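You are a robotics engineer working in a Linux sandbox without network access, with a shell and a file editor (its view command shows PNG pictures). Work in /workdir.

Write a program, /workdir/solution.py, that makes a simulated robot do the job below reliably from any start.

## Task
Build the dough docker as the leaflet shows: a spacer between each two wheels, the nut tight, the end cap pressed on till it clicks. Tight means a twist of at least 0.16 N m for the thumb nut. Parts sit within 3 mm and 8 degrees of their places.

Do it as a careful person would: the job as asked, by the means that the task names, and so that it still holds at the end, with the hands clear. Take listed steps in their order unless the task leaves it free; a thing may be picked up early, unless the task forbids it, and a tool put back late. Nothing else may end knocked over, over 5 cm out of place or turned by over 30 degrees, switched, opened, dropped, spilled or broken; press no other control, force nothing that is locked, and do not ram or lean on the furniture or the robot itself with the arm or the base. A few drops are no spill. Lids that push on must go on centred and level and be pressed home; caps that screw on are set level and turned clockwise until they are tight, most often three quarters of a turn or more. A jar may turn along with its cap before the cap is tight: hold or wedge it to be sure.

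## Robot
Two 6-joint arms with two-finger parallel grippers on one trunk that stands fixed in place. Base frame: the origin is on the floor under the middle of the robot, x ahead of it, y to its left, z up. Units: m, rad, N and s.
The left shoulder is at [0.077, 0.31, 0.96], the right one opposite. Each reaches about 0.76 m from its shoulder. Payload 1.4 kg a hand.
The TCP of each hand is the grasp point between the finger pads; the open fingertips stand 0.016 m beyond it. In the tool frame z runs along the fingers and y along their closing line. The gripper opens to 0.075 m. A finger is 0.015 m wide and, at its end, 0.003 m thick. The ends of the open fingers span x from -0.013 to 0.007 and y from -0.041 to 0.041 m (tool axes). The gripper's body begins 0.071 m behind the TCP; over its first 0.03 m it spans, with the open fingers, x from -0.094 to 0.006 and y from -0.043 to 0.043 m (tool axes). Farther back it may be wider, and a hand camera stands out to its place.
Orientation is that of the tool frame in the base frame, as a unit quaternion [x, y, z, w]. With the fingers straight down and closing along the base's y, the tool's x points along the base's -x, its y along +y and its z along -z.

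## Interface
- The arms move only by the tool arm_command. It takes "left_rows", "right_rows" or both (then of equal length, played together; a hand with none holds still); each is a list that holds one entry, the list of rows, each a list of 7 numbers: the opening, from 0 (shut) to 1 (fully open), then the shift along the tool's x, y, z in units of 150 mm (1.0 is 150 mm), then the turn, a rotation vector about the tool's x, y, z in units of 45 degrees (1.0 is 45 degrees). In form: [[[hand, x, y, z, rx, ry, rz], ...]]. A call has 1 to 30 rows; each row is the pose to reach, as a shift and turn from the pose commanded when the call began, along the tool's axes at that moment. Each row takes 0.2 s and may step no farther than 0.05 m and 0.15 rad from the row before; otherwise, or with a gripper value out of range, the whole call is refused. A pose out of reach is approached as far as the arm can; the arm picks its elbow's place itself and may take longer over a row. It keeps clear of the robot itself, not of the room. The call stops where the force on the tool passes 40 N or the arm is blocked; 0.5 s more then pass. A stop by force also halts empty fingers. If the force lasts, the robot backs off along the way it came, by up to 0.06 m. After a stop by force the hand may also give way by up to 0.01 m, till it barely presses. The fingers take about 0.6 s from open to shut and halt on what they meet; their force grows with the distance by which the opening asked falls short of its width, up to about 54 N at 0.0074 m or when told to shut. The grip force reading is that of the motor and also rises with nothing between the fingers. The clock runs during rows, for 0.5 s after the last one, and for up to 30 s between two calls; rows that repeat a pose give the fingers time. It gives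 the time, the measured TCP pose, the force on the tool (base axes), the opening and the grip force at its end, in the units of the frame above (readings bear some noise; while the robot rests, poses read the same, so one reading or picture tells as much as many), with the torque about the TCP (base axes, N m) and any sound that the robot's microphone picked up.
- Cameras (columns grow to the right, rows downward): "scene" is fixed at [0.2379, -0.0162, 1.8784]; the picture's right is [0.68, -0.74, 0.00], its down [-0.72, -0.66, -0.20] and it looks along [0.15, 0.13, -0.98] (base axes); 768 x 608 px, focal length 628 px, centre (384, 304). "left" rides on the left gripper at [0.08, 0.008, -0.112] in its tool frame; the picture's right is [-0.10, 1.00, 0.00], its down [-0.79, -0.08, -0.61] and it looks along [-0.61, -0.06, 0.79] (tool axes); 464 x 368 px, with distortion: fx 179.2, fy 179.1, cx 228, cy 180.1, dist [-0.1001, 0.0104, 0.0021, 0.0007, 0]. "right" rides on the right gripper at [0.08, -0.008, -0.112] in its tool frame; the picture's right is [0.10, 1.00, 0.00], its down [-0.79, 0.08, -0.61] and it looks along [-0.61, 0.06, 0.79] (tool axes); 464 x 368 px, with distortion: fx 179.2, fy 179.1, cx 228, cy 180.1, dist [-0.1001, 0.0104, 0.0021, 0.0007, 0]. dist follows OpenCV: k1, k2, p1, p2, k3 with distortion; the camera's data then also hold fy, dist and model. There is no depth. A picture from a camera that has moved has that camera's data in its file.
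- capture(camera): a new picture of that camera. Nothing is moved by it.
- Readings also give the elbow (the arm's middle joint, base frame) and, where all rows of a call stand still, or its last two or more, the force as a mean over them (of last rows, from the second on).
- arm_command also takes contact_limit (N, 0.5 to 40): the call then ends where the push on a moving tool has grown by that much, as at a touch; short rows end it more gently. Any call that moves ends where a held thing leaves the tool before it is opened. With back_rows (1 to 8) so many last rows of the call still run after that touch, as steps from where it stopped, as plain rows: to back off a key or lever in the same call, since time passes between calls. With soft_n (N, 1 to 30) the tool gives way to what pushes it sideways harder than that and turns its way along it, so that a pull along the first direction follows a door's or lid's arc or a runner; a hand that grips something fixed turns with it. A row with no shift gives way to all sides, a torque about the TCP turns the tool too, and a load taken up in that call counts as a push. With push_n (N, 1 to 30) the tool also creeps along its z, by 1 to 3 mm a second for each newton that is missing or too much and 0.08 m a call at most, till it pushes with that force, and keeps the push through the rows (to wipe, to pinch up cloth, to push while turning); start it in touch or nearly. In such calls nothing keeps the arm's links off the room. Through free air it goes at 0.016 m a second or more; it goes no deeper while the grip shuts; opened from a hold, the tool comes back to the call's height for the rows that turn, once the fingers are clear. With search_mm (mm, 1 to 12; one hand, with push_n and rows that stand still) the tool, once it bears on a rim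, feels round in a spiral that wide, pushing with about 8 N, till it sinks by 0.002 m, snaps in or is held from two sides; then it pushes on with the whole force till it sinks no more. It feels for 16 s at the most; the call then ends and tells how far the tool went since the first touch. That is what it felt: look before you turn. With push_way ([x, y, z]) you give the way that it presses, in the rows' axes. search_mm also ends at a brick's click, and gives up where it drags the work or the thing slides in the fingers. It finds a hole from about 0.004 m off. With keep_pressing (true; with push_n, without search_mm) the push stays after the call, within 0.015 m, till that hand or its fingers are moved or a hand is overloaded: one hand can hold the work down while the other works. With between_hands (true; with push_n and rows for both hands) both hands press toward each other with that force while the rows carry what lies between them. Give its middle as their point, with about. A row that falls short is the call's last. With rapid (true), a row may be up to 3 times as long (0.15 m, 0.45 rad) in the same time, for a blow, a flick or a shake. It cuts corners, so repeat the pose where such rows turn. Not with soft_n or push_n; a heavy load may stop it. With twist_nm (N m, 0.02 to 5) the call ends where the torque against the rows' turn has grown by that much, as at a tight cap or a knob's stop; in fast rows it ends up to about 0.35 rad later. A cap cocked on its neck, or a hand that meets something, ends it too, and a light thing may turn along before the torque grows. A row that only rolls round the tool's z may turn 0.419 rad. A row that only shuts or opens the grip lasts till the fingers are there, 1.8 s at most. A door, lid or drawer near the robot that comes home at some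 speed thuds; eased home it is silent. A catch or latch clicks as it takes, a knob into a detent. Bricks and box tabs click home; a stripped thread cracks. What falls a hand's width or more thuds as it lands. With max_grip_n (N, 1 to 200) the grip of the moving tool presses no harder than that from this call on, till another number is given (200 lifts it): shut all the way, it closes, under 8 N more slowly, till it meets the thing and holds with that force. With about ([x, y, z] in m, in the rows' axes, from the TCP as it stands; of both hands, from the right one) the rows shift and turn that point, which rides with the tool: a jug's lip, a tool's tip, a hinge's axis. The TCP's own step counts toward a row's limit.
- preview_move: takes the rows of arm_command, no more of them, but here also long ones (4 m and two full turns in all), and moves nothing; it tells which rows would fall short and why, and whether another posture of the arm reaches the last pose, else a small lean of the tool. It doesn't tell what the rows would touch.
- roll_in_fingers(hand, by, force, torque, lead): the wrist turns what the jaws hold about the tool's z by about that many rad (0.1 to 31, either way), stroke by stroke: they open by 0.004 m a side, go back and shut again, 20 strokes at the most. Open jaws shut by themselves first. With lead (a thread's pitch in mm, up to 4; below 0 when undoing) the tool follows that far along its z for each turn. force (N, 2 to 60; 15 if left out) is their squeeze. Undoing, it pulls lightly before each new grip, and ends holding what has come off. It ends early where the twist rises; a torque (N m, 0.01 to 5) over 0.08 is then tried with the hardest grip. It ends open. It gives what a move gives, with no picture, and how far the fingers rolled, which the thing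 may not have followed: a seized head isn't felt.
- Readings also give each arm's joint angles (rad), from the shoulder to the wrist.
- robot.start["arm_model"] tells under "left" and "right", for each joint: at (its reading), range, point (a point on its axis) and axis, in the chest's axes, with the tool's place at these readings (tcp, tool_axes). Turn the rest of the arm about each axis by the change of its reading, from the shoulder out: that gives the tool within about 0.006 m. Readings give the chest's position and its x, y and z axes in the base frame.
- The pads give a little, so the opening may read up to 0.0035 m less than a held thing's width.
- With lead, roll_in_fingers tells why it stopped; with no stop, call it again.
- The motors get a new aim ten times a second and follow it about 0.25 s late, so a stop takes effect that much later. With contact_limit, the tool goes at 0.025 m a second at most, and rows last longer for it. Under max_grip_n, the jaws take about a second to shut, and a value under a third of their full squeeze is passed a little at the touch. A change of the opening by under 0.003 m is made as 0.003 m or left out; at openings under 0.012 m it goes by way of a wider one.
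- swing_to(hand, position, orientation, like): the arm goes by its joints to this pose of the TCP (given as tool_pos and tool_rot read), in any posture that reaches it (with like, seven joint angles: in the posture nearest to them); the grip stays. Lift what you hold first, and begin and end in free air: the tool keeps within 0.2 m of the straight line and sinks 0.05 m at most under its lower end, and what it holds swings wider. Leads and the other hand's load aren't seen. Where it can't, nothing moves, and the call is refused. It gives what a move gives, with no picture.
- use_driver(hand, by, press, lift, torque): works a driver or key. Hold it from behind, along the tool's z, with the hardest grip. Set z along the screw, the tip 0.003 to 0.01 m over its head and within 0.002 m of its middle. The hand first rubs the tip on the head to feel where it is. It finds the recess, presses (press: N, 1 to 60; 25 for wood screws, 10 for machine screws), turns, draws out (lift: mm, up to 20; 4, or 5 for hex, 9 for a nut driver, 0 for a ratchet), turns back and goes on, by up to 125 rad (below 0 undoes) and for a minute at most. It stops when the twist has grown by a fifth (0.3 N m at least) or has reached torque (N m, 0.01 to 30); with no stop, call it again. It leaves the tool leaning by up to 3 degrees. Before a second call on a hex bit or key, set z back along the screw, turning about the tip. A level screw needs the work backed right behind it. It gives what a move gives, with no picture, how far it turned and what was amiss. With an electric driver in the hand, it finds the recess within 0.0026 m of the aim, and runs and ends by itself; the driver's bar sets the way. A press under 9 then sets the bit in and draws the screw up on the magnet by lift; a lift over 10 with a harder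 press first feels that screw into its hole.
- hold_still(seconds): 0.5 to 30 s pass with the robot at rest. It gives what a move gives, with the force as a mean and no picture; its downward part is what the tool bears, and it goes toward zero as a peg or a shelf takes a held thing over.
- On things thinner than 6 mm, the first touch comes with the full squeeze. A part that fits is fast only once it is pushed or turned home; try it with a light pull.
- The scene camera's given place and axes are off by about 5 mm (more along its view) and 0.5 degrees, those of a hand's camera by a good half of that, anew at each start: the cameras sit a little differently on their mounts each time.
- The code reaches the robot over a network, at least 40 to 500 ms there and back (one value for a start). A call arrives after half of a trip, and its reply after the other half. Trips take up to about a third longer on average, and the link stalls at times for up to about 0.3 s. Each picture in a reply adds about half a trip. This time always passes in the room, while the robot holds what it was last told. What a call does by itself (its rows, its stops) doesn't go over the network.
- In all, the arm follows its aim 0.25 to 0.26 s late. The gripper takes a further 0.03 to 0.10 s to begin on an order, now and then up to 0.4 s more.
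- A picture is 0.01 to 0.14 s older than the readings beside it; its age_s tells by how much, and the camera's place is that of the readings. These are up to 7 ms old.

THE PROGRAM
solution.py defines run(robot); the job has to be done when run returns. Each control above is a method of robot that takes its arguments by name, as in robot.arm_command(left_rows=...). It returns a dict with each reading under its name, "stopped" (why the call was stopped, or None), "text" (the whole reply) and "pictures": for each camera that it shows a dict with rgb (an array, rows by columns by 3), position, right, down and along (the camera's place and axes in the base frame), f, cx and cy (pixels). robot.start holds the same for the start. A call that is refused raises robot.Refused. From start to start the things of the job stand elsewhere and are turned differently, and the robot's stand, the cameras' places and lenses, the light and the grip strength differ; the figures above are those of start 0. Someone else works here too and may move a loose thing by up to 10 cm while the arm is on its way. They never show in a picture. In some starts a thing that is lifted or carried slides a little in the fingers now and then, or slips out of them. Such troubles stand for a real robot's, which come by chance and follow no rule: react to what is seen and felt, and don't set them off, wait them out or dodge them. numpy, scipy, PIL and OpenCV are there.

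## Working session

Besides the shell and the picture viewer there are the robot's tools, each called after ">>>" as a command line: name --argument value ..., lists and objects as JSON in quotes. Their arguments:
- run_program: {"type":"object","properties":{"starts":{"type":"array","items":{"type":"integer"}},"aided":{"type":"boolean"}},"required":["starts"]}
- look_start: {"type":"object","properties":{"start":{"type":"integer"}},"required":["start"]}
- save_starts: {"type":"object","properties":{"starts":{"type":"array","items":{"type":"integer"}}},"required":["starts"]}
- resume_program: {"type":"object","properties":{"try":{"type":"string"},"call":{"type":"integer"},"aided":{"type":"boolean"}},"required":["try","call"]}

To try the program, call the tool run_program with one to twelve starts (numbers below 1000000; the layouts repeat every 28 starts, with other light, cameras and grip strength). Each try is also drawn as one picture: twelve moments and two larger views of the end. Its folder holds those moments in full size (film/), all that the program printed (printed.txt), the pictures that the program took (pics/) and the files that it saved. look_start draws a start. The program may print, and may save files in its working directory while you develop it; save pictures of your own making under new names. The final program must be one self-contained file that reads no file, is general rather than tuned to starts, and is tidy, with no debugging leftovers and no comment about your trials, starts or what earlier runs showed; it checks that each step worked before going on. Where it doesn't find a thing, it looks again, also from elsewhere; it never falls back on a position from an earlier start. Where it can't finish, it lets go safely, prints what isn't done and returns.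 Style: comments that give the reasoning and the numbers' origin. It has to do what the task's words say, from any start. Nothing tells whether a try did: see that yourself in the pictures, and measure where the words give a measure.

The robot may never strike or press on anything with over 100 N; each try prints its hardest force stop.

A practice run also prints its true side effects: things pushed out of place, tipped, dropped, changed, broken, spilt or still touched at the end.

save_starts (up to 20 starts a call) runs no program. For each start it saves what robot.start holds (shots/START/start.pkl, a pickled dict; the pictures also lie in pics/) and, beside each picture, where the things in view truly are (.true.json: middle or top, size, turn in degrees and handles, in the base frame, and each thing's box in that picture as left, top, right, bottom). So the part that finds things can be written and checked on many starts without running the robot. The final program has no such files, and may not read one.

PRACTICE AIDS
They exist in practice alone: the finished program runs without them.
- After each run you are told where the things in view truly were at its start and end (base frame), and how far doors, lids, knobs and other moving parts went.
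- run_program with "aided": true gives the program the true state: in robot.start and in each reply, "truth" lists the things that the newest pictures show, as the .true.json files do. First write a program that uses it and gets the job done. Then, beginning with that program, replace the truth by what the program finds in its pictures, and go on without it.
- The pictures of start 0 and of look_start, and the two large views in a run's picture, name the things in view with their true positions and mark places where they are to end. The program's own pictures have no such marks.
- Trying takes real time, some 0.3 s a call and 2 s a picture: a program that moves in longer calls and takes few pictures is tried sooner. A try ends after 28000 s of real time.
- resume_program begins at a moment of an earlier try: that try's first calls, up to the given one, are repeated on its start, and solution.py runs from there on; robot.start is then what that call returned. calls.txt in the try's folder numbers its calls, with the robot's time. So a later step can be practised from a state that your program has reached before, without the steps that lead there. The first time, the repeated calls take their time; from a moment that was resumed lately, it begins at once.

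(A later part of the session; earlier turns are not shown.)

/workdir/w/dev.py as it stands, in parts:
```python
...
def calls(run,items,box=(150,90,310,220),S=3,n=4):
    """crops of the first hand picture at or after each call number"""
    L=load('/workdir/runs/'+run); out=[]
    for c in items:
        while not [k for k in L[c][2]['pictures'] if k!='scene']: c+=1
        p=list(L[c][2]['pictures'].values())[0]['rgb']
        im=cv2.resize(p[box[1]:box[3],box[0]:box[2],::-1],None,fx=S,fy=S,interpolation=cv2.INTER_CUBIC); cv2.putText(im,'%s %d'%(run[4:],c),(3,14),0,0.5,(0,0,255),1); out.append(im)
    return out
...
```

View /workdir/w/v.jpg

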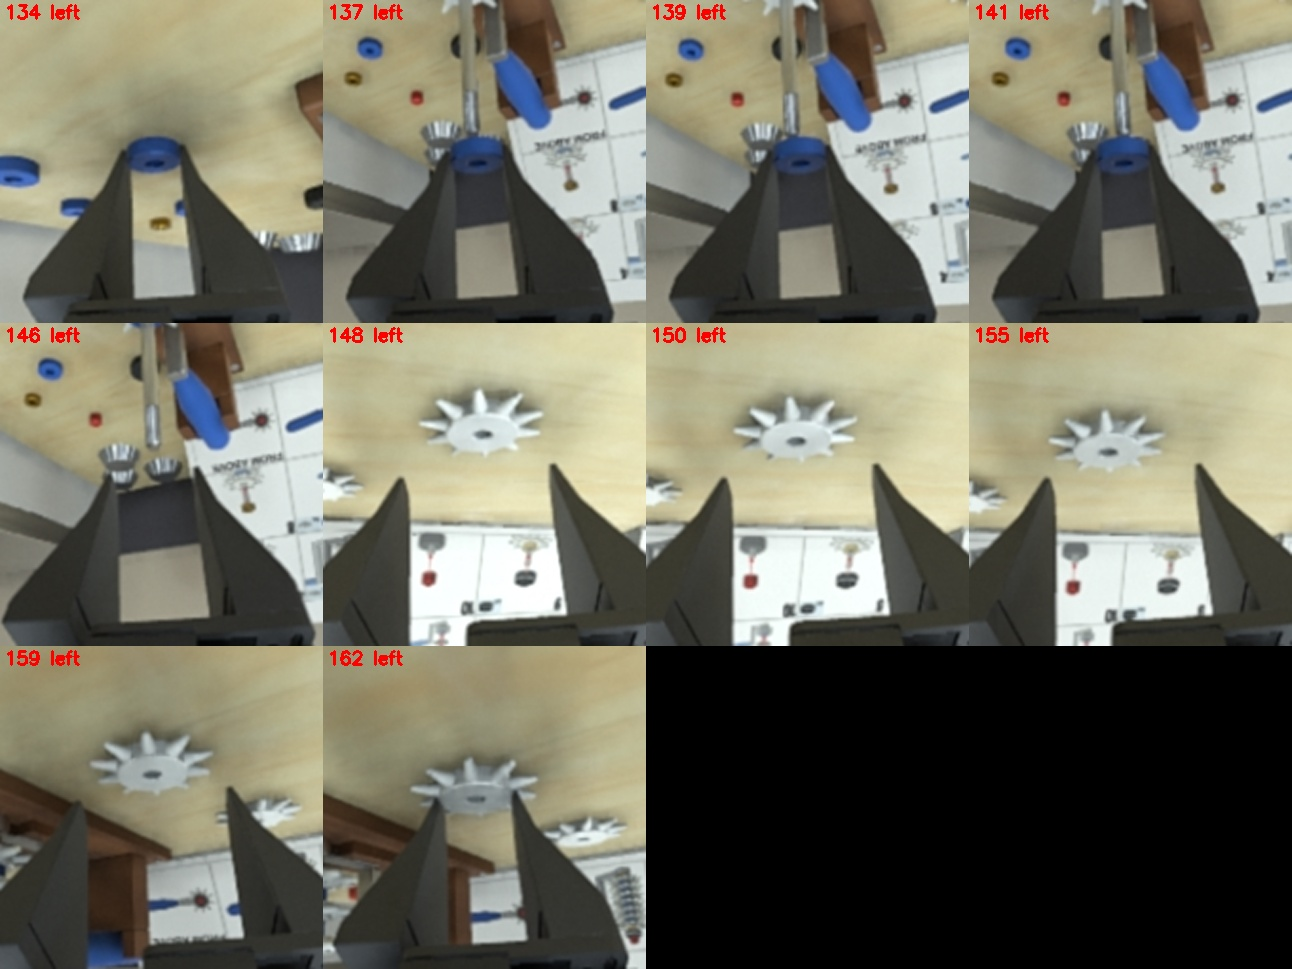

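```bash
cd /workdir; cmp solution.py w/final_035.py && echo same; python3 -c "
import random
random.seed(77)
print([28*random.randrange(1000,35000)+l for l in (12,17,25,26,27,3,15,16,18,21,1,14)])"; grep -n -i -E "log\(|DEV|print\(|open\(|pickle|truth|trial|start [0-9]|earlier|run [0-9]" solution.py; sed -n '/^# -* *seeing\|^# -*.*vision\|^# -*.*pictures/,$p' solution.py | head -0; cat w/src/b_vision.py w/src/c_model.py | grep -E '#|"""' | cut -c1-150
```

```text
same
[491748, 626041, 390093, 469306, 382395, 239123, 564411, 901896, 464398, 294945, 946625, 32466]
236:        red, light, blue = np.log(blur(self.rgb.astype('f4'), 0.6) + 8).transpose(2, 0, 1)
558:            return np.where(free & (far < 16), 10 - far / 2 - np.log(np.linalg.det(block)) / 2, -np.inf)
1784:        print('The dough docker is built.')
1786:        print(f'Not finished: {trouble}. Not yet on the axle:', ', '.join(ORDER[len(job.bench.stacked):]) or 'nothing')
1790:        print(f'The hands are not clear of the work: {trouble}')
# ------------------------------------------------------------------------------------------------------ vision
WOOD = (-0.19, 0.02)  # the table's colour to a camera with no cast: the logarithms of blue and of red over green
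    """Projection with OpenCV's distortion model, for a camera at the pose T."""
        """Pixels of points, and their derivatives by the points' places."""
    """How much of each pixel in a box (left, top, right, bottom) the hulls of some pixel sets cover."""
    """Shift a drawn silhouette onto a picture of it. Gives the shift (pixels) and the correlation, or None.
    """
    """A picture, with a map for each kind of part that goes from 0 (not its colour) to 1 (its colour).
    """
        # Logarithms of colour ratios, less those of the table's wood, are free of shadows and of the camera's cast.
        # Each ramp runs from the value of the wood, or of the nearest other colour, to that of the part's material.
        """Where the rays of pixels meet the level plane at the height z."""
        """Which points lie in the picture and are not behind the hand's own fingers."""
        """The pixel of the middle of a part that is expected at the pose T, and how well it fits.
        """
        """The heading of a wheel's pins, from the tenth harmonic of rings through them, and its strength."""
        """All parts that lie flat on the table: dicts of kind, pixel, yaw and whether it is seen cleanly."""
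            if kind == 'nut':  # the jig's edges and thin shadows are as dark, and may join it
                if m['m00'] < 4 or cv2.contourArea(contour, True) > 0:  # specks, and the rims of holes
                # A part in full view correlates with its silhouette by about 0.9; some loss is allowed for shadows.
                # The leaflet's drawings have the parts' colours too, but no wood round them.
        """The jig's rough pose, from the long blue grip and the brown plate that reaches from it to the axle."""
            if not 0.02 ** 2 < spread[1] < 0.04 ** 2:  # a 0.11 m rod spreads by 0.03 m
        """The pixel of a bright screw head on the brown plate within reach (m) of a place, or None."""
        # A spot is brighter than the brightest side of a ring round it; the plate's edge is not.
        """Measure the axle, expected at a foot point with a covariance: a list of (level direction, offset, spread).
        """
        step, half, beyond = 0.0001, 39, 65  # the edges lie 3.9 mm from the middle; beyond them there should be none
        peak = (pairs - 0.8 * (s[middles] / reach) ** 2).argmax()  # a far pair is more likely a drawing behind the rod
        """The pixel of a fingertip, if it stands out cleanly against a bright ground, and its tool frame place."""
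# ------------------------------------------------------------------------------------------------- calibration
    """An arm's six joints as robot.start describes them."""
    JOINTS = [0, 1, 3, 4, 5, 6]  # the third reading belongs to no joint
        self.limits[2, 0] = 0.45  # an elbow that is nearer to straight swings far for a small move of the hand
        """The tool's pose, and each joint's axis and a point on it."""
        """Joint angles for a tool pose, elbow up, and their least distance from a limit (below 0: out of reach)."""
    """What an arm's errors depend on: its joints' axes, the weight that each carries and the way each last went."""
        # Rough masses (kg) and their middles, from the upper arm out; the fitted sag takes up their scale.
    """Unknowns with priors, fitted to the pixels of points in all pictures so far."""
        """Add unknowns; gives their indices."""
        """The pixels of marks in a shot, and their derivatives by the unknowns and by the shot's own shake."""
        """Gauss-Newton steps, with each shot's shake eliminated and with little weight on stray pixels."""
        """Tell which of the parts found in a shot is which mark: {part's number: mark's number}.
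        """
            # The log odds against a part that has come to lie there by chance, one in some 10^5 pixels.
    """What the fit keeps of a picture. seen lists (a point's unknowns, its pixel, the pixel's 2 x 2 weight)."""
        # The joints' play leaves each hand picture a small error of its own: play @ shake, with shake of spread 1.
            by_joint = by_joint * [0.001, 0.0003, 0.0003, 0.0008, 0.0012, 0.0012]  # rad; least where weight bears
    """A camera that sits a little off its given pose: a shift and a turn in its own axes."""
        """The camera's pose, and the derivatives of its shift and turn by the unknowns."""
    """How an arm differs from its readings: each joint's offset, sag and backlash, and the seat of its base."""
        # The spreads follow the robot's description: some degrees in all, most of it in the wrist.
        """The motion that takes the hand from where it is read to where it is, and the true axes and points."""
```

>>> run_program --starts '[491748,626041,390093,469306,382395,239123,564411,901896,464398,294945,946625,32466]'

```text
start 491748: the program ran to its end; ended at 878 s after 419 calls; force stops 0; side effects: none; picture: runs/036_start491748/film.png
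truly, at the start (base frame, m): brass bush middle [0.42, 0.062, 0.744], turned -153.0 degrees; pin wheel middle [0.609, 0.16, 0.744], turned -67.0 degrees; blue spacer middle [0.493, -0.145, 0.744], turned -23.0 degrees; pin wheel middle [0.539, 0.285, 0.744], turned -43.0 degrees; blue spacer middle [0.453, 0.0, 0.744], turned 7.0 degrees; pin wheel middle [0.524, 0.166, 0.744], turned -3.0 degrees; blue spacer middle [0.422, -0.14, 0.744], turned -33.0 degrees; pin wheel middle [0.438, 0.281, 0.744], turned 4.0 degrees; blue spacer middle [0.533, -0.001, 0.744], turned 10.0 degrees; pin wheel middle [0.442, 0.171, 0.744], turned 1.0 degrees; blue spacer middle [0.341, 0.011, 0.744], turned 52.0 degrees; pin wheel middle [0.335, 0.283, 0.744], turned 67.0 degrees; blue spacer middle [0.333, -0.103, 0.744], turned 30.0 degrees; pin wheel middle [0.33, 0.093, 0.744], turned 31.0 degrees; brass bush middle [0.422, -0.187, 0.744], turned 12.0 degrees; thumb nut middle [0.52, -0.054, 0.746], turned -17.0 degrees
truly, at the end (base frame, m): brass bush middle [0.471, 0.049, 0.884], turned -171.0 degrees; pin wheel middle [0.471, 0.049, 0.875], turned -103.0 degrees; pin wheel middle [0.471, 0.049, 0.825], turned -67.0 degrees; blue spacer middle [0.471, 0.049, 0.85], turned -27.0 degrees; pin wheel middle [0.471, 0.049, 0.858], turned -31.0 degrees; pin wheel middle [0.471, 0.049, 0.808], turned -24.0 degrees; blue spacer middle [0.471, 0.049, 0.867], turned -40.0 degrees; pin wheel middle [0.471, 0.049, 0.841], turned 0.0 degrees; pin wheel middle [0.471, 0.049, 0.774], turned 53.0 degrees; pin wheel middle [0.471, 0.049, 0.791], turned 44.0 degrees; thumb nut middle [0.471, 0.049, 0.895], turned -4.0 degrees; red end cap middle [0.471, 0.049, 0.911], turned -53.0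 degrees; cooling rack middle [0.54, -0.48, 0.879], turned -90.0 degrees; pink box right lid wing middle [0.326, 0.561, 0.741], turned to 0.0 degrees (shut 90.0, open 0.0); pink box lid flap middle [0.418, 0.467, 0.741], turned to 0.0 degrees (shut 90.0, open 0.0); pink box lid middle [0.418, 0.564, 0.741], turned to 0.0 degrees (shut 90.0, open 0.0)
truly, parts that move: pink box right lid wing turns from 90 (shut) to 0 (open) degrees: 0 at the start, 0 to 0 on the way, 0 at the end; pink box lid flap turns from 90 (shut) to 0 (open) degrees: 0 at the start, 0 to 0 on the way, 0 at the end; pink box lid turns from 90 (shut) to 0 (open) degrees: 0 at the start, 0 to 0 on the way, 0 at the end
The dough docker is built.

start 626041: the program ran to its end; ended at 775 s after 428 calls; force stops 0; side effects: none; picture: runs/036_start626041/film.png
truly, at the start (base frame, m): brass bush middle [0.558, -0.01, 0.744], turned 6.0 degrees; pin wheel middle [0.642, 0.213, 0.744], turned -61.0 degrees; blue spacer middle [0.516, -0.105, 0.744], turned -19.0 degrees; pin wheel middle [0.55, 0.234, 0.744], turned -46.0 degrees; blue spacer middle [0.462, 0.008, 0.744], turned -60.0 degrees; pin wheel middle [0.55, 0.144, 0.744], turned -24.0 degrees; blue spacer middle [0.513, -0.187, 0.744], turned -3.0 degrees; pin wheel middle [0.548, 0.34, 0.744], turned 9.0 degrees; blue spacer middle [0.462, -0.075, 0.744], turned -18.0 degrees; pin wheel middle [0.465, 0.169, 0.744], turned 20.0 degrees; blue spacer middle [0.455, -0.135, 0.744], turned 16.0 degrees; pin wheel middle [0.436, 0.319, 0.744], turned 27.0 degrees; blue spacer middle [0.342, -0.016, 0.744], turned 48.0 degrees; pin wheel middle [0.378, 0.103, 0.744], turned 50.0 degrees; brass bush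 middle [0.431, -0.181, 0.744], turned -23.0 degrees; thumb nut middle [0.669, -0.012, 0.746], turned 30.0 degrees
truly, at the end (base frame, m): brass bush middle [0.521, 0.048, 0.884], turned -26.0 degrees; pin wheel middle [0.521, 0.048, 0.875], turned -62.0 degrees; blue spacer middle [0.521, 0.048, 0.833], turned -10.0 degrees; pin wheel middle [0.521, 0.048, 0.825], turned -64.0 degrees; blue spacer middle [0.521, 0.048, 0.85], turned -59.0 degrees; pin wheel middle [0.521, 0.048, 0.858], turned -26.0 degrees; blue spacer middle [0.521, 0.048, 0.867], turned 19.0 degrees; pin wheel middle [0.521, 0.048, 0.842], turned -25.0 degrees; pin wheel middle [0.521, 0.048, 0.791], turned 9.0 degrees; pin wheel middle [0.521, 0.048, 0.808], turned 8.0 degrees; pin wheel middle [0.521, 0.048, 0.774], turned 42.0 degrees; thumb nut middle [0.52, 0.048, 0.895], turned 23.0 degrees; red end cap middle [0.52, 0.048, 0.911], turned -26.0 degrees; pink box right lid wing middle [0.376, 0.561, 0.741], turned to 0.0 degrees (shut 90.0, open 0.0); pink box lid flap middle [0.468, 0.467, 0.741], turned to 0.0 degrees (shut 90.0, open 0.0); cooling rack middle [0.59, -0.48, 0.879], turned -90.0 degrees
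truly, parts that move: pink box right lid wing turns from 90 (shut) to 0 (open) degrees: 0 at the start, 0 to 0 on the way, 0 at the end; pink box lid flap turns from 90 (shut) to 0 (open) degrees: 0 at the start, 0 to 0 on the way, 0 at the end
The dough docker is built.

start 390093: the program ran to its end; ended at 743 s after 409 calls; force stops 0; side effects: none; picture: runs/036_start390093/film.png
truly, at the start (base frame, m): brass bush middle [0.527, -0.056, 0.744], turned -114.0 degrees; pin wheel middle [0.598, 0.144, 0.744], turned -85.0 degrees; blue spacer middle [0.507, -0.152, 0.744], turned -72.0 degrees; pin wheel middle [0.513, 0.214, 0.744], turned -49.0 degrees; blue spacer middle [0.5, -0.102, 0.744], turned -54.0 degrees; pin wheel middle [0.514, 0.113, 0.744], turned -14.0 degrees; blue spacer middle [0.436, -0.222, 0.744], turned 13.0 degrees; pin wheel middle [0.421, 0.214, 0.744], turned -5.0 degrees; blue spacer middle [0.424, -0.149, 0.744], turned -3.0 degrees; pin wheel middle [0.419, 0.11, 0.744], turned 0.0 degrees; blue spacer middle [0.305, -0.165, 0.744], turned -3.0 degrees; pin wheel middle [0.415, 0.303, 0.744], turned 39.0 degrees; blue spacer middle [0.306, -0.109, 0.744], turned 30.0 degrees; pin wheel middle [0.4, 0.013, 0.744], turned 85.0 degrees; brass bush middle [0.317, 0.0, 0.744], turned 149.0 degrees; thumb nut middle [0.601, -0.084, 0.746], turned -30.0 degrees
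truly, at the end (base frame, m): pin wheel middle [0.475, 0.0, 0.858], turned -104.0 degrees; pin wheel middle [0.475, 0.0, 0.825], turned -71.0 degrees; blue spacer middle [0.475, 0.0, 0.867], turned -41.0 degrees; pin wheel middle [0.474, 0.0, 0.842], turned -33.0 degrees; pin wheel middle [0.475, 0.0, 0.791], turned -36.0 degrees; pin wheel middle [0.474, 0.0, 0.808], turned -2.0 degrees; pin wheel middle [0.475, 0.0, 0.774], turned 0.0 degrees; pin wheel middle [0.475, 0.0, 0.875], turned 65.0 degrees; thumb nut middle [0.475, 0.0, 0.895], turned -15.0 degrees; red end cap middle [0.475, 0.0, 0.911], turned -17.0 degrees; cooling rack middle [0.54, -0.53, 0.879], turned -90.0 degrees; pink box right lid wing middle [0.326, 0.511, 0.741], turned to 0.0 degrees (shut 90.0, open 0.0); pink box lid middle [0.418, 0.514, 0.741], turned to 0.0 degrees (shut 90.0, open 0.0); pink box lid flap middle [0.418, 0.417, 0.741], turned to 0.0 degrees (shut 90.0, open 0.0); pink box right back ear middle [0.316, 0.617, 0.741], turned to 0.0 degrees (shut 90.0, open 0.0); pink box back wall middle [0.418, 0.616, 0.741], turned to -0.0 degrees (shut 90.0, open 0.0)
truly, parts that move: pink box right lid wing turns from 90 (shut) to 0 (open) degrees: 0 at the start, 0 to 0 on the way, 0 at the end; pink box lid turns from 90 (shut) to 0 (open) degrees: 0 at the start, 0 to 0 on the way, 0 at the end; pink box lid flap turns from 90 (shut) to 0 (open) degrees: 0 at the start, 0 to 0 on the way, 0 at the end; pink box right back ear turns from 90 (shut) to 0 (open) degrees: 0 at the start, 0 to 0 on the way, 0 at the end; pink box back wall turns from 90 (shut) to 0 (open) degrees: -0 at the start, -0 to -0 on the way, -0 at the end
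The dough docker is built.

start 469306: the program ran to its end; ended at 773 s after 438 calls; force stops 1, the hardest at 40 N; side effects: none; picture: runs/036_start469306/film.png
truly, at the start (base frame, m): pin wheel middle [0.596, 0.115, 0.744], turned -86.0 degrees; blue spacer middle [0.53, -0.109, 0.744], turned -51.0 degrees; pin wheel middle [0.535, 0.221, 0.744], turned -37.0 degrees; blue spacer middle [0.371, -0.007, 0.744], turned -29.0 degrees; pin wheel middle [0.495, 0.12, 0.744], turned -8.0 degrees; blue spacer middle [0.456, -0.159, 0.744], turned -45.0 degrees; pin wheel middle [0.424, 0.212, 0.744], turned -16.0 degrees; blue spacer middle [0.522, -0.193, 0.744], turned 122.0 degrees; pin wheel middle [0.415, 0.119, 0.744], turned 20.0 degrees; blue spacer middle [0.448, -0.084, 0.744], turned 42.0 degrees; pin wheel middle [0.325, 0.21, 0.744], turned 36.0 degrees; blue spacer middle [0.331, -0.143, 0.744], turned 45.0 degrees; pin wheel middle [0.31, 0.093, 0.744], turned 65.0 degrees; brass bush middle [0.341, -0.204, 0.744], turned 46.0 degrees; thumb nut middle [0.582, -0.108, 0.746], turned 8.0 degrees; red end cap middle [0.583, -0.06, 0.747], turned -32.0 degrees
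truly, at the end (base frame, m): brass bush middle [0.475, -0.001, 0.884], turned -165.0 degrees; pin wheel middle [0.475, -0.001, 0.842], turned -111.0 degrees; pin wheel middle [0.475, -0.001, 0.858], turned -39.0 degrees; pin wheel middle [0.475, -0.001, 0.825], turned -42.0 degrees; pin wheel middle [0.475, -0.001, 0.875], turned -38.0 degrees; pin wheel middle [0.475, -0.001, 0.808], turned -6.0 degrees; pin wheel middle [0.475, -0.001, 0.791], turned 26.0 degrees; blue spacer middle [0.475, -0.001, 0.867], turned 68.0 degrees; pin wheel middle [0.475, -0.001, 0.774], turned 71.0 degrees; thumb nut middle [0.475, -0.001, 0.895], turned 27.0 degrees; red end cap middle [0.475, -0.001, 0.911], turned -57.0 degrees; cooling rack middle [0.54, -0.53, 0.879], turned -90.0 degrees; doughnut middle [0.602, 0.454, 0.753], turned -86.0 degrees
The dough docker is built.

start 382395: the program ran to its end; ended at 784 s after 423 calls; force stops 0; side effects: none; picture: runs/036_start382395/film.png
truly, at the start (base frame, m): brass bush middle [0.334, -0.256, 0.744], turned -56.0 degrees; pin wheel middle [0.591, 0.078, 0.744], turned -97.0 degrees; blue spacer middle [0.574, -0.163, 0.744], turned -59.0 degrees; pin wheel middle [0.521, 0.183, 0.744], turned -48.0 degrees; blue spacer middle [0.504, -0.174, 0.744], turned -165.0 degrees; pin wheel middle [0.505, 0.05, 0.744], turned -25.0 degrees; blue spacer middle [0.466, -0.248, 0.744], turned 12.0 degrees; pin wheel middle [0.432, 0.224, 0.744], turned 0.0 degrees; blue spacer middle [0.457, -0.167, 0.744], turned 7.0 degrees; pin wheel middle [0.415, 0.069, 0.744], turned 20.0 degrees; blue spacer middle [0.337, -0.207, 0.744], turned 52.0 degrees; pin wheel middle [0.332, 0.164, 0.744], turned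 21.0 degrees; blue spacer middle [0.37, -0.144, 0.744], turned 43.0 degrees; pin wheel middle [0.357, -0.059, 0.744], turned -139.0 degrees; brass bush middle [0.416, -0.27, 0.744], turned -81.0 degrees; thumb nut middle [0.465, -0.108, 0.746], turned -7.0 degrees
truly, at the end (base frame, m): pin wheel middle [0.47, -0.051, 0.875], turned -112.0 degrees; blue spacer middle [0.47, -0.052, 0.867], turned -39.0 degrees; pin wheel middle [0.47, -0.051, 0.808], turned -78.0 degrees; pin wheel middle [0.47, -0.052, 0.842], turned -44.0 degrees; pin wheel middle [0.47, -0.052, 0.791], turned -43.0 degrees; pin wheel middle [0.47, -0.051, 0.858], turned -3.0 degrees; pin wheel middle [0.47, -0.052, 0.774], turned -7.0 degrees; pin wheel middle [0.47, -0.051, 0.825], turned -114.0 degrees; brass bush middle [0.47, -0.052, 0.884], turned -53.0 degrees; thumb nut middle [0.47, -0.052, 0.895], turned -46.0 degrees; red end cap middle [0.47, -0.052, 0.911], turned 44.0 degrees; pink box right lid wing middle [0.326, 0.461, 0.741], turned to 0.0 degrees (shut 90.0, open 0.0); cooling rack middle [0.54, -0.58, 0.879], turned -90.0 degrees; pink box lid middle [0.418, 0.464, 0.741], turned to 0.0 degrees (shut 90.0, open 0.0); pink box right back ear middle [0.316, 0.567, 0.741], turned to 0.0 degrees (shut 90.0, open 0.0); pink box lid flap middle [0.418, 0.367, 0.741], turned to 0.0 degrees (shut 90.0, open 0.0)
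truly, parts that move: pink box right lid wing turns from 90 (shut) to 0 (open) degrees: 0 at the start, 0 to 0 on the way, 0 at the end; pink box lid turns from 90 (shut) to 0 (open) degrees: 0 at the start, 0 to 0 on the way, 0 at the end; pink box right back ear turns from 90 (shut) to 0 (open) degrees: 0 at the start, 0 to 0 on the way, 0 at the end; pink box lid flap turns from 90 (shut) to 0 (open) degrees: 0 at the start, 0 to 0 on the way, 0 at the end
The dough docker is built.

start 239123: the program ran to its end; ended at 671 s after 370 calls; force stops 0; side effects: none; picture: runs/036_start239123/film.png
truly, at the start (base frame, m): brass bush middle [0.599, 0.263, 0.744], turned -83.0 degrees; pin wheel middle [0.479, 0.525, 0.744], turned -11.0 degrees; blue spacer middle [0.552, 0.314, 0.744], turned -39.0 degrees; pin wheel middle [0.345, 0.567, 0.744], turned 19.0 degrees; blue spacer middle [0.524, 0.355, 0.744], turned -72.0 degrees; pin wheel middle [0.425, 0.448, 0.744], turned 25.0 degrees; blue spacer middle [0.576, 0.227, 0.744], turned 48.0 degrees; pin wheel middle [0.232, 0.502, 0.744], turned 51.0 degrees; blue spacer middle [0.493, 0.235, 0.744], turned 39.0 degrees; pin wheel middle [0.378, 0.319, 0.744], turned 65.0 degrees; blue spacer middle [0.445, 0.164, 0.744], turned 75.0 degrees; pin wheel middle [0.168, 0.439, 0.744], turned 73.0 degrees; blue spacer middle [0.345, 0.237, 0.744], turned 116.0 degrees; pin wheel middle [0.298, 0.416, 0.744], turned 133.0 degrees; brass bush middle [0.522, 0.142, 0.744], turned 16.0 degrees; thumb nut middle [0.588, 0.41, 0.746], turned 31.0 degrees
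truly, at the end (base frame, m): brass bush middle [0.439, 0.366, 0.884], turned -67.0 degrees; pin wheel middle [0.439, 0.366, 0.842], turned 12.0 degrees; pin wheel middle [0.439, 0.366, 0.774], turned -25.0 degrees; blue spacer middle [0.439, 0.366, 0.867], turned -20.0 degrees; pin wheel middle [0.439, 0.366, 0.858], turned 83.0 degrees; pin wheel middle [0.439, 0.366, 0.825], turned -29.0 degrees; pin wheel middle [0.439, 0.366, 0.791], turned 83.0 degrees; pin wheel middle [0.439, 0.366, 0.875], turned 11.0 degrees; pin wheel middle [0.439, 0.366, 0.808], turned 80.0 degrees; thumb nut middle [0.439, 0.366, 0.895], turned -18.0 degrees; red end cap middle [0.439, 0.366, 0.911], turned 34.0 degrees; docker frame middle [0.493, 0.421, 0.832], turned -44.0 degrees; leaflet middle [0.546, 0.692, 0.873], turned -46.0 degrees; pink box lid flap middle [0.107, 0.626, 0.741], turned to 0.0 degrees (shut 90.0, open 0.0); pink box left lid wing middle [0.105, 0.757, 0.741], turned to 0.0 degrees (shut 90.0, open 0.0); pink box lid middle [0.038, 0.695, 0.741], turned to 0.0 degrees (shut 90.0, open 0.0)
truly, parts that move: pink box lid flap turns from 90 (shut) to 0 (open) degrees: 0 at the start, 0 to 0 on the way, 0 at the end; pink box left lid wing turns from 90 (shut) to 0 (open) degrees: 0 at the start, 0 to 0 on the way, 0 at the end; pink box lid turns from 90 (shut) to 0 (open) degrees: 0 at the start, 0 to 0 on the way, 0 at the end
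The dough docker is built.

start 564411: the program ran to its end; ended at 882 s after 500 calls; force stops 0; side effects: none; picture: runs/036_start564411/film.png
truly, at the start (base frame, m): brass bush middle [0.727, -0.152, 0.744], turned -12.0 degrees; pin wheel middle [0.647, 0.152, 0.744], turned -41.0 degrees; blue spacer middle [0.513, -0.167, 0.744], turned 84.0 degrees; pin wheel middle [0.551, 0.195, 0.744], turned -37.0 degrees; blue spacer middle [0.504, -0.105, 0.744], turned -21.0 degrees; pin wheel middle [0.544, 0.075, 0.744], turned 4.0 degrees; blue spacer middle [0.548, -0.244, 0.744], turned -17.0 degrees; pin wheel middle [0.465, 0.209, 0.744], turned -2.0 degrees; blue spacer middle [0.45, 0.003, 0.744], turned 3.0 degrees; pin wheel middle [0.465, 0.119, 0.744], turned 20.0 degrees; blue spacer middle [0.34, -0.08, 0.744], turned -34.0 degrees; pin wheel middle [0.371, 0.244, 0.744], turned 57.0 degrees; blue spacer middle [0.369, -0.15, 0.744], turned 54.0 degrees; pin wheel middle [0.366, 0.007, 0.744], turned 78.0 degrees; brass bush middle [0.473, -0.044, 0.744], turned -37.0 degrees; thumb nut middle [0.567, -0.099, 0.746], turned 8.0 degrees
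truly, at the end (base frame, m): pin wheel middle [0.522, -0.001, 0.875], turned -105.0 degrees; blue spacer middle [0.522, -0.002, 0.816], turned 109.0 degrees; pin wheel middle [0.522, -0.002, 0.842], turned -69.0 degrees; blue spacer middle [0.522, -0.001, 0.85], turned 5.0 degrees; pin wheel middle [0.522, -0.002, 0.858], turned 38.0 degrees; blue spacer middle [0.522, -0.002, 0.867], turned 58.0 degrees; pin wheel middle [0.522, -0.001, 0.808], turned -44.0 degrees; blue spacer middle [0.522, -0.001, 0.833], turned -10.0 degrees; pin wheel middle [0.522, -0.001, 0.825], turned 3.0 degrees; pin wheel middle [0.522, -0.001, 0.774], turned 38.0 degrees; pin wheel middle [0.522, -0.001, 0.791], turned 57.0 degrees; thumb nut middle [0.522, -0.002, 0.895], turned 21.0 degrees; red end cap middle [0.522, -0.002, 0.911], turned 42.0 degrees; pink box right lid wing middle [0.376, 0.511, 0.741], turned to 0.0 degrees (shut 90.0, open 0.0); pink box right back ear middle [0.366, 0.617, 0.741], turned to 0.0 degrees (shut 90.0, open 0.0); cooling rack middle [0.59, -0.53, 0.879], turned -90.0 degrees
truly, parts that move: pink box right lid wing turns from 90 (shut) to 0 (open) degrees: 0 at the start, 0 to 0 on the way, 0 at the end; pink box right back ear turns from 90 (shut) to 0 (open) degrees: 0 at the start, 0 to 0 on the way, 0 at the end
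The dough docker is built.

start 901896: the program ran to its end; ended at 835 s after 463 calls; force stops 0; side effects: none; picture: runs/036_start901896/film.png
truly, at the start (base frame, m): brass bush middle [0.534, -0.074, 0.744], turned -70.0 degrees; pin wheel middle [0.606, 0.252, 0.744], turned -8.0 degrees; blue spacer middle [0.491, -0.142, 0.744], turned 39.0 degrees; pin wheel middle [0.518, 0.254, 0.744], turned -64.0 degrees; blue spacer middle [0.482, -0.034, 0.744], turned -55.0 degrees; pin wheel middle [0.52, 0.155, 0.744], turned -7.0 degrees; blue spacer middle [0.403, -0.145, 0.744], turned 3.0 degrees; pin wheel middle [0.424, 0.304, 0.744], turned -7.0 degrees; blue spacer middle [0.381, 0.051, 0.744], turned 0.0 degrees; pin wheel middle [0.413, 0.136, 0.744], turned -7.0 degrees; blue spacer middle [0.414, -0.062, 0.744], turned 35.0 degrees; pin wheel middle [0.324, 0.24, 0.744], turned 30.0 degrees; blue spacer middle [0.332, -0.111, 0.744], turned 73.0 degrees; pin wheel middle [0.306, 0.132, 0.744], turned 67.0 degrees; brass bush middle [0.324, 0.043, 0.744], turned -49.0 degrees; thumb nut middle [0.635, -0.064, 0.746], turned 24.0 degrees
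truly, at the end (base frame, m): brass bush middle [0.472, 0.049, 0.884], turned -50.0 degrees; pin wheel middle [0.472, 0.05, 0.842], turned -29.0 degrees; pin wheel middle [0.472, 0.05, 0.858], turned -98.0 degrees; blue spacer middle [0.472, 0.049, 0.867], turned -57.0 degrees; pin wheel middle [0.472, 0.049, 0.875], turned 6.0 degrees; pin wheel middle [0.472, 0.05, 0.791], turned -22.0 degrees; pin wheel middle [0.472, 0.05, 0.825], turned 3.0 degrees; pin wheel middle [0.472, 0.05, 0.808], turned 5.0 degrees; pin wheel middle [0.472, 0.049, 0.774], turned 71.0 degrees; thumb nut middle [0.472, 0.05, 0.895], turned 43.0 degrees; red end cap middle [0.472, 0.05, 0.911], turned 21.0 degrees; cooling rack middle [0.54, -0.48, 0.879], turned -90.0 degrees
truly, parts that move: pink box lid flap turns from 90 (shut) to 0 (open) degrees: 0 at the start, 0 to 0 on the way, 0 at the end; pink box right lid wing turns from 90 (shut) to 0 (open) degrees: 0 at the start, 0 to 0 on the way, 0 at the end; pink box lid turns from 90 (shut) to 0 (open) degrees: 0 at the start, 0 to 0 on the way, 0 at the end; pink box left lid wing turns from 90 (shut) to 0 (open) degrees: 0 at the start, 0 to 0 on the way, 0 at the end
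The dough docker is built.

start 464398: the program ran to its end; ended at 726 s after 410 calls; force stops 0; side effects: none; picture: runs/036_start464398/film.png
truly, at the start (base frame, m): brass bush middle [0.567, -0.129, 0.744], turned 62.0 degrees; pin wheel middle [0.647, 0.109, 0.744], turned -47.0 degrees; blue spacer middle [0.506, -0.25, 0.744], turned -75.0 degrees; pin wheel middle [0.549, 0.15, 0.744], turned -56.0 degrees; blue spacer middle [0.507, -0.166, 0.744], turned -171.0 degrees; pin wheel middle [0.55, 0.044, 0.744], turned -24.0 degrees; blue spacer middle [0.462, -0.253, 0.744], turned 2.0 degrees; pin wheel middle [0.465, 0.159, 0.744], turned -2.0 degrees; blue spacer middle [0.445, -0.198, 0.744], turned -6.0 degrees; pin wheel middle [0.375, -0.045, 0.744], turned 15.0 degrees; blue spacer middle [0.404, -0.287, 0.744], turned 10.0 degrees; pin wheel middle [0.365, 0.171, 0.744], turned 46.0 degrees; blue spacer middle [0.372, -0.181, 0.744], turned -36.0 degrees; pin wheel middle [0.457, 0.048, 0.744], turned 68.0 degrees; brass bush middle [0.583, -0.192, 0.744], turned 154.0 degrees; thumb nut middle [0.709, -0.15, 0.746], turned 2.0 degrees
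truly, at the end (base frame, m): brass bush middle [0.522, -0.05, 0.884], turned 51.0 degrees; pin wheel middle [0.522, -0.05, 0.875], turned -75.0 degrees; pin wheel middle [0.522, -0.05, 0.825], turned -73.0 degrees; blue spacer middle [0.522, -0.05, 0.85], turned -160.0 degrees; pin wheel middle [0.522, -0.05, 0.842], turned -37.0 degrees; pin wheel middle [0.522, -0.05, 0.858], turned -46.0 degrees; pin wheel middle [0.522, -0.05, 0.774], turned -9.0 degrees; blue spacer middle [0.522, -0.05, 0.867], turned 72.0 degrees; pin wheel middle [0.522, -0.05, 0.791], turned 36.0 degrees; pin wheel middle [0.522, -0.05, 0.808], turned 77.0 degrees; thumb nut middle [0.522, -0.05, 0.895], turned 17.0 degrees; red end cap middle [0.522, -0.05, 0.911], turned 18.0 degrees; pink box right lid wing middle [0.376, 0.461, 0.741], turned to 0.0 degrees (shut 90.0, open 0.0); pink box right back ear middle [0.366, 0.567, 0.741], turned to 0.0 degrees (shut 90.0, open 0.0); pink box lid middle [0.468, 0.464, 0.741], turned to 0.0 degrees (shut 90.0, open 0.0); cooling rack middle [0.59, -0.58, 0.879], turned -90.0 degrees
truly, parts that move: pink box right lid wing turns from 90 (shut) to 0 (open) degrees: 0 at the start, 0 to 0 on the way, 0 at the end; pink box right back ear turns from 90 (shut) to 0 (open) degrees: 0 at the start, 0 to 0 on the way, 0 at the end; pink box lid turns from 90 (shut) to 0 (open) degrees: 0 at the start, 0 to 0 on the way, 0 at the end
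The dough docker is built.

start 294945: the program ran to its end; ended at 925 s after 436 calls; force stops 0; side effects: none; picture: runs/036_start294945/film.png
truly, at the start (base frame, m): brass bush middle [0.326, -0.252, 0.744], turned 97.0 degrees; pin wheel middle [0.605, 0.085, 0.744], turned -64.0 degrees; blue spacer middle [0.522, -0.209, 0.744], turned -170.0 degrees; pin wheel middle [0.584, 0.186, 0.744], turned -47.0 degrees; blue spacer middle [0.484, -0.137, 0.744], turned -47.0 degrees; pin wheel middle [0.515, 0.091, 0.744], turned -19.0 degrees; blue spacer middle [0.412, -0.228, 0.744], turned -27.0 degrees; pin wheel middle [0.448, 0.26, 0.744], turned 7.0 degrees; blue spacer middle [0.432, -0.046, 0.744], turned -4.0 degrees; pin wheel middle [0.423, 0.159, 0.744], turned 28.0 degrees; blue spacer middle [0.415, -0.116, 0.744], turned -2.0 degrees; pin wheel middle [0.327, 0.204, 0.744], turned 60.0 degrees; blue spacer middle [0.357, -0.102, 0.744], turned 91.0 degrees; pin wheel middle [0.315, -0.004, 0.744], turned 52.0 degrees; brass bush middle [0.547, -0.158, 0.744], turned -11.0 degrees; thumb nut middle [0.546, -0.069, 0.746], turned 1.0 degrees
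truly, at the end (base frame, m): brass bush middle [0.471, -0.001, 0.884], turned 156.0 degrees; pin wheel middle [0.471, -0.001, 0.875], turned -67.0 degrees; blue spacer middle [0.471, -0.001, 0.85], turned -145.0 degrees; pin wheel middle [0.471, -0.002, 0.858], turned -70.0 degrees; blue spacer middle [0.471, -0.001, 0.833], turned -31.0 degrees; pin wheel middle [0.47, -0.002, 0.842], turned -34.0 degrees; pin wheel middle [0.471, -0.001, 0.825], turned -25.0 degrees; blue spacer middle [0.471, -0.002, 0.867], turned -12.0 degrees; pin wheel middle [0.47, -0.001, 0.808], turned 7.0 degrees; pin wheel middle [0.47, -0.002, 0.774], turned 37.0 degrees; pin wheel middle [0.47, -0.002, 0.791], turned 32.0 degrees; thumb nut middle [0.47, -0.001, 0.895], turned 11.0 degrees; red end cap middle [0.47, -0.001, 0.911], turned -148.0 degrees; pink box right lid wing middle [0.326, 0.511, 0.741], turned to 0.0 degrees (shut 90.0, open 0.0); cooling rack middle [0.54, -0.53, 0.879], turned -90.0 degrees; pink box lid middle [0.418, 0.514, 0.741], turned to 0.0 degrees (shut 90.0, open 0.0)
truly, parts that move: pink box right lid wing turns from 90 (shut) to 0 (open) degrees: 0 at the start, 0 to 0 on the way, 0 at the end; pink box lid turns from 90 (shut) to 0 (open) degrees: 0 at the start, 0 to 0 on the way, 0 at the end
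The dough docker is built.

start 946625: the program ran to its end; ended at 775 s after 452 calls; force stops 1, the hardest at 40 N; side effects: none; picture: runs/036_start946625/film.png
truly, at the start (base frame, m): brass bush middle [0.294, -0.098, 0.744], turned -59.0 degrees; pin wheel middle [0.543, 0.031, 0.744], turned -73.0 degrees; blue spacer middle [0.44, -0.269, 0.744], turned -42.0 degrees; pin wheel middle [0.5, 0.141, 0.744], turned -54.0 degrees; blue spacer middle [0.342, -0.111, 0.744], turned -53.0 degrees; pin wheel middle [0.442, 0.001, 0.744], turned -1.0 degrees; blue spacer middle [0.401, -0.159, 0.744], turned -37.0 degrees; pin wheel middle [0.389, 0.159, 0.744], turned 6.0 degrees; blue spacer middle [0.293, -0.142, 0.744], turned -16.0 degrees; pin wheel middle [0.365, 0.019, 0.744], turned 20.0 degrees; blue spacer middle [0.364, -0.22, 0.744], turned -2.0 degrees; pin wheel middle [0.294, 0.16, 0.744], turned 13.0 degrees; blue spacer middle [0.268, -0.218, 0.744], turned 35.0 degrees; pin wheel middle [0.267, -0.019, 0.744], turned 58.0 degrees; brass bush middle [0.325, -0.323, 0.744], turned 149.0 degrees; thumb nut middle [0.469, -0.184, 0.746], turned -34.0 degrees
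truly, at the end (base frame, m): brass bush middle [0.425, -0.101, 0.884], turned -53.0 degrees; pin wheel middle [0.425, -0.101, 0.858], turned -81.0 degrees; pin wheel middle [0.425, -0.101, 0.825], turned -86.0 degrees; pin wheel middle [0.425, -0.101, 0.842], turned -12.0 degrees; blue spacer middle [0.425, -0.101, 0.85], turned -81.0 degrees; pin wheel middle [0.425, -0.101, 0.791], turned -12.0 degrees; pin wheel middle [0.425, -0.101, 0.808], turned 25.0 degrees; pin wheel middle [0.425, -0.101, 0.875], turned -8.0 degrees; blue spacer middle [0.425, -0.101, 0.867], turned 85.0 degrees; pin wheel middle [0.425, -0.102, 0.774], turned 26.0 degrees; thumb nut middle [0.425, -0.101, 0.895], turned -20.0 degrees; red end cap middle [0.425, -0.101, 0.911], turned -21.0 degrees; pink box right lid wing middle [0.276, 0.411, 0.741], turned to 0.0 degrees (shut 90.0, open 0.0); cooling rack middle [0.49, -0.63, 0.879], turned -90.0 degrees; pink box back wall middle [0.368, 0.516, 0.741], turned to -0.0 degrees (shut 90.0, open 0.0); pink box lid middle [0.368, 0.414, 0.741], turned to 0.0 degrees (shut 90.0, open 0.0)
truly, parts that move: pink box right lid wing turns from 90 (shut) to 0 (open) degrees: 0 at the start, 0 to 0 on the way, 0 at the end; pink box back wall turns from 90 (shut) to 0 (open) degrees: -0 at the start, -0 to -0 on the way, -0 at the end; pink box lid turns from 90 (shut) to 0 (open) degrees: 0 at the start, 0 to 0 on the way, 0 at the end
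The dough docker is built.

start 32466: the program ran to its end; ended at 733 s after 405 calls; force stops 0; side effects: none; picture: runs/036_start32466/film.png
truly, at the start (base frame, m): brass bush middle [0.423, 0.096, 0.744], turned -28.0 degrees; pin wheel middle [0.604, 0.246, 0.744], turned -79.0 degrees; blue spacer middle [0.496, -0.081, 0.744], turned -23.0 degrees; pin wheel middle [0.5, 0.322, 0.744], turned -30.0 degrees; blue spacer middle [0.464, 0.01, 0.744], turned -60.0 degrees; pin wheel middle [0.506, 0.226, 0.744], turned -47.0 degrees; blue spacer middle [0.411, -0.126, 0.744], turned 6.0 degrees; pin wheel middle [0.415, 0.309, 0.744], turned -2.0 degrees; blue spacer middle [0.519, -0.013, 0.744], turned -11.0 degrees; pin wheel middle [0.415, 0.219, 0.744], turned 20.0 degrees; blue spacer middle [0.413, 0.025, 0.744], turned -133.0 degrees; pin wheel middle [0.393, 0.395, 0.744], turned 26.0 degrees; blue spacer middle [0.352, -0.003, 0.744], turned 18.0 degrees; pin wheel middle [0.32, 0.14, 0.744], turned 43.0 degrees; brass bush middle [0.298, 0.058, 0.744], turned -88.0 degrees; thumb nut middle [0.584, 0.018, 0.746], turned -108.0 degrees
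truly, at the end (base frame, m): brass bush middle [0.47, 0.098, 0.884], turned -61.0 degrees; pin wheel middle [0.47, 0.098, 0.875], turned -96.0 degrees; pin wheel middle [0.47, 0.098, 0.842], turned -59.0 degrees; pin wheel middle [0.47, 0.098, 0.858], turned -61.0 degrees; blue spacer middle [0.47, 0.098, 0.867], turned 33.0 degrees; pin wheel middle [0.47, 0.098, 0.791], turned -25.0 degrees; pin wheel middle [0.469, 0.098, 0.808], turned 11.0 degrees; pin wheel middle [0.469, 0.098, 0.825], turned -27.0 degrees; pin wheel middle [0.47, 0.098, 0.774], turned 44.0 degrees; thumb nut middle [0.469, 0.098, 0.895], turned -92.0 degrees; red end cap middle [0.469, 0.098, 0.911], turned 23.0 degrees; cooling rack middle [0.54, -0.43, 0.879], turned -90.0 degrees; pink box lid flap middle [0.418, 0.517, 0.741], turned to 0.0 degrees (shut 90.0, open 0.0); pink box right lid wing middle [0.326, 0.611, 0.741], turned to 0.0 degrees (shut 90.0, open 0.0); pink box lid middle [0.418, 0.614, 0.741], turned to 0.0 degrees (shut 90.0, open 0.0); pink box left lid wing middle [0.51, 0.611, 0.741], turned to 0.0 degrees (shut 90.0, open 0.0)
truly, parts that move: pink box lid flap turns from 90 (shut) to 0 (open) degrees: 0 at the start, 0 to 0 on the way, 0 at the end; pink box right lid wing turns from 90 (shut) to 0 (open) degrees: 0 at the start, 0 to 0 on the way, 0 at the end; pink box lid turns from 90 (shut) to 0 (open) degrees: 0 at the start, 0 to 0 on the way, 0 at the end; pink box left lid wing turns from 90 (shut) to 0 (open) degrees: 0 at the start, 0 to 0 on the way, 0 at the end
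The dough docker is built.
```

```bash
cd /workdir/runs; for r in 036_start469306 036_start946625; do echo $r; grep swing $r/calls.txt | tr '\n' ';'; echo; done; python3 - <<'EOF'
import cv2,glob,numpy as np
out=[]
for d in sorted(glob.glob('036_*')):
    f=sorted(p for p in glob.glob(d+'/pics/*.png') if 'scene' not in p)[-1]
    im=cv2.resize(cv2.imread(f)[90:200,175:285],None,fx=1.9,fy=1.9,interpolation=cv2.INTER_CUBIC)
    cv2.putText(im,d[9:],(4,18),0,0.6,(0,0,255),2); out.append(im)
cv2.imwrite('/workdir/w/v.jpg',np.vstack([np.hstack(out[i:i+6]) for i in (0,6)]))
EOF
cat /workdir/w/t57.py; cd /workdir/w; python3 t57.py 031 | cut -c1-300 | head -40
```

```text
036_start469306
2 4.9 s swing_to;4 9.6 s swing_to;71 118.9 s swing_to;402 717.4 s swing_to;411 731.9 s swing_to;
036_start946625
2 3.2 s swing_to;4 7.0 s swing_to;35 56.0 s swing_to;140 224.2 s swing_to;417 723.0 s swing_to;426 738.0 s swing_to;
from dev import *
L=load('/workdir/runs/'+sys.argv[1])
for i,(n,kw,r) in enumerate(L):
    if r.get('stopped') and 'torque grew' not in r['stopped']:
        s='left' if 'left_rows' in kw else 'right'
        for k in range(i-3,i+3):
            q=L[k][2]
            if 't' in q: print('  ',k,q['t'],q[s+'_tool_pos'],q[s+'_force'],q[s+'_grip_width'],q[s+'_joint angles'])Traceback (most recent call last):
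  File "/workdir/w/t57.py", line 2, in <module>
    L=load('/workdir/runs/'+sys.argv[1])
  File "/workdir/w/lib.py", line 49, in load
    with open(d+'/log.pkl','rb') as f:
         ~~~~^^^^^^^^^^^^^^^^^^^
FileNotFoundError: [Errno 2] No such file or directory: '/workdir/runs/031/log.pkl'
```

View /workdir/w/v.jpg

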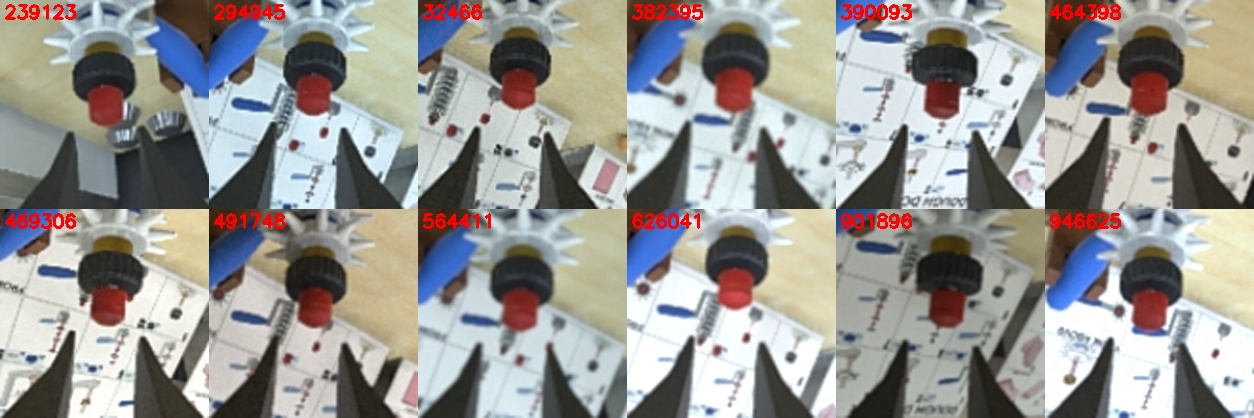

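```bash
cd /workdir/runs; python3 - <<'EOF'
import cv2,glob,json,numpy as np,os
rows=[]
for run,c0 in (('036_start469306',71),('036_start946625',35),('036_start946625',140)):
    fs=sorted(glob.glob(run+'/pics/*.png')); L=[l.split() for l in open(run+'/calls.txt')]
    caps=[int(l[0]) for l in L if 'capture' in l]; fs=fs[len(fs)-len(caps):]
    print(run,[(l[0],l[1],l[3][:3]) for l in L if c0-11<=int(l[0])<=c0+2])
    k=max(i for i,c in enumerate(caps) if c<c0); out=[]
    for f,c in list(zip(fs,caps))[k-2:k+3]:
        im=cv2.resize(cv2.imread(f)[80:250,145:315],None,fx=1.5,fy=1.5,interpolation=cv2.INTER_CUBIC)
        cv2.putText(im,'%s %d'%(run[9:],c),(4,18),0,0.6,(0,0,255),2); out.append(im)
    rows.append(np.hstack(out))
cv2.imwrite('/workdir/w/v.jpg',np.vstack(rows))
EOF
cd /workdir/w; for r in /workdir/runs/031_*; do python3 t57.py $(basename $r) | cut -c1-250; done; grep -h -B5 -A3 "bad width" /workdir/runs/031_*/log.txt /workdir/runs/029_*/log.txt /workdir/runs/026_*/log.txt | cut -c1-140 | head -70
```

```text
036_start469306 [('60', '98.5', 'arm'), ('61', '100.1', 'arm'), ('62', '101.9', 'arm'), ('63', '103.1', 'arm'), ('64', '104.7', 'arm'), ('65', '104.8', 'cap'), ('66', '109.4', 'arm'), ('67', '114.1', 'arm'), ('68', '114.2', 'cap'), ('69', '116.0', 'arm'), ('70', '118.1', 'arm'), ('71', '118.9', 'swi'), ('72', '121.9', 'arm'), ('73', '122.0', 'cap')]
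036_start946625 [('24', '40.1', 'cap'), ('25', '42.2', 'arm'), ('26', '42.3', 'cap'), ('27', '45.3', 'arm'), ('28', '45.3', 'cap'), ('29', '47.5', 'arm'), ('30', '47.6', 'cap'), ('31', '50.9', 'arm'), ('32', '51.0', 'cap'), ('33', '53.1', 'arm'), ('34', '55.2', 'arm'), ('35', '56.0', 'swi'), ('36', '59.9', 'arm'), ('37', '59.9', 'cap')]
036_start946625 [('129', '204.1', 'arm'), ('130', '204.1', 'cap'), ('131', '205.9', 'arm'), ('132', '207.5', 'arm'), ('133', '209.3', 'arm'), ('134', '210.4', 'arm'), ('135', '212.0', 'arm'), ('136', '212.1', 'cap'), ('137', '217.4', 'arm'), ('138', '221.7', 'arm'), ('139', '223.4', 'arm'), ('140', '224.2', 'swi'), ('141', '227.6', 'arm'), ('142', '227.7', 'cap')]
   137 236.1 [0.4635, 0.2576, 0.7758] [-2.7, 0.3, 2.1] 0.0663 [0.113, 0.492, 0.0, 2.197, -0.148, 1.613, 0.082]
   139 238.0 [0.4624, 0.2588, 0.7593] [0.8, -0.1, 1.7] 0.0663 [0.112, 0.541, 0.0, 2.211, -0.213, 1.614, 0.084]
   140 239.6 [0.4642, 0.2584, 0.7612] [-0.9, 0.5, -0.5] 0.0312 [0.113, 0.538, 0.0, 2.213, -0.223, 1.62, 0.086]
   142 241.2 [0.4585, 0.2602, 0.7763] [0.0, -1.1, -1.2] 0.031 [0.108, 0.48, 0.0, 2.204, -0.131, 1.616, 0.087]
   top spacer 0.99
CK s13 call 315
--- wheel left [0.55 0.13 0.74] [-58.41  40.   -30.56] t 588.6
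over [-0.85 -0.25 -0.15]
down [-1.89  0.24 -2.05]
bad width 0.0436
--- wheel left [0.56 0.13 0.74] [-65.45  40.   -30.59] t 631.6
over [-0.94 -1.12 -0.93]
down [-0.92 -0.36 -0.8 ]
bad width 0.0437
--- wheel left [0.57 0.13 0.74] [-70.98  40.   -30.59] t 643.6
over [-0.03 -1.45  0.01]
down [-1.03  1.33 -1.65]
--
CK s3 call 101
--- wheel right [0.36 0.01 0.74] [39.38 35.   32.85] t 166.5
over [-0.96 -2.76 -0.46]
over [-1.56  1.11  0.24]
down [ 0.52  1.53 -0.41]
bad width 0.0441
--- wheel left [0.46 0.21 0.74] [ -2.38  35.   -33.64] t 119.0
over [ 1.64 -0.27 -0.19]
down [-0.79  0.61 -1.36]
--
CK s1 call 44
--- wheel left [0.44 0.32 0.74] [  5.03  35.   -31.16] t 31.5
over [ 1.28 -2.21  3.37]
over [ 0.68 -0.16  1.84]
down [-1.59  0.13 -2.26]
bad width 0.0542
--- wheel left [0.32 0.26 0.74] [ -7.1   30.   -31.17] t 86.8
over [ 3.77 -1.94 -2.82]
over [-4.1   1.35  1.88]
```

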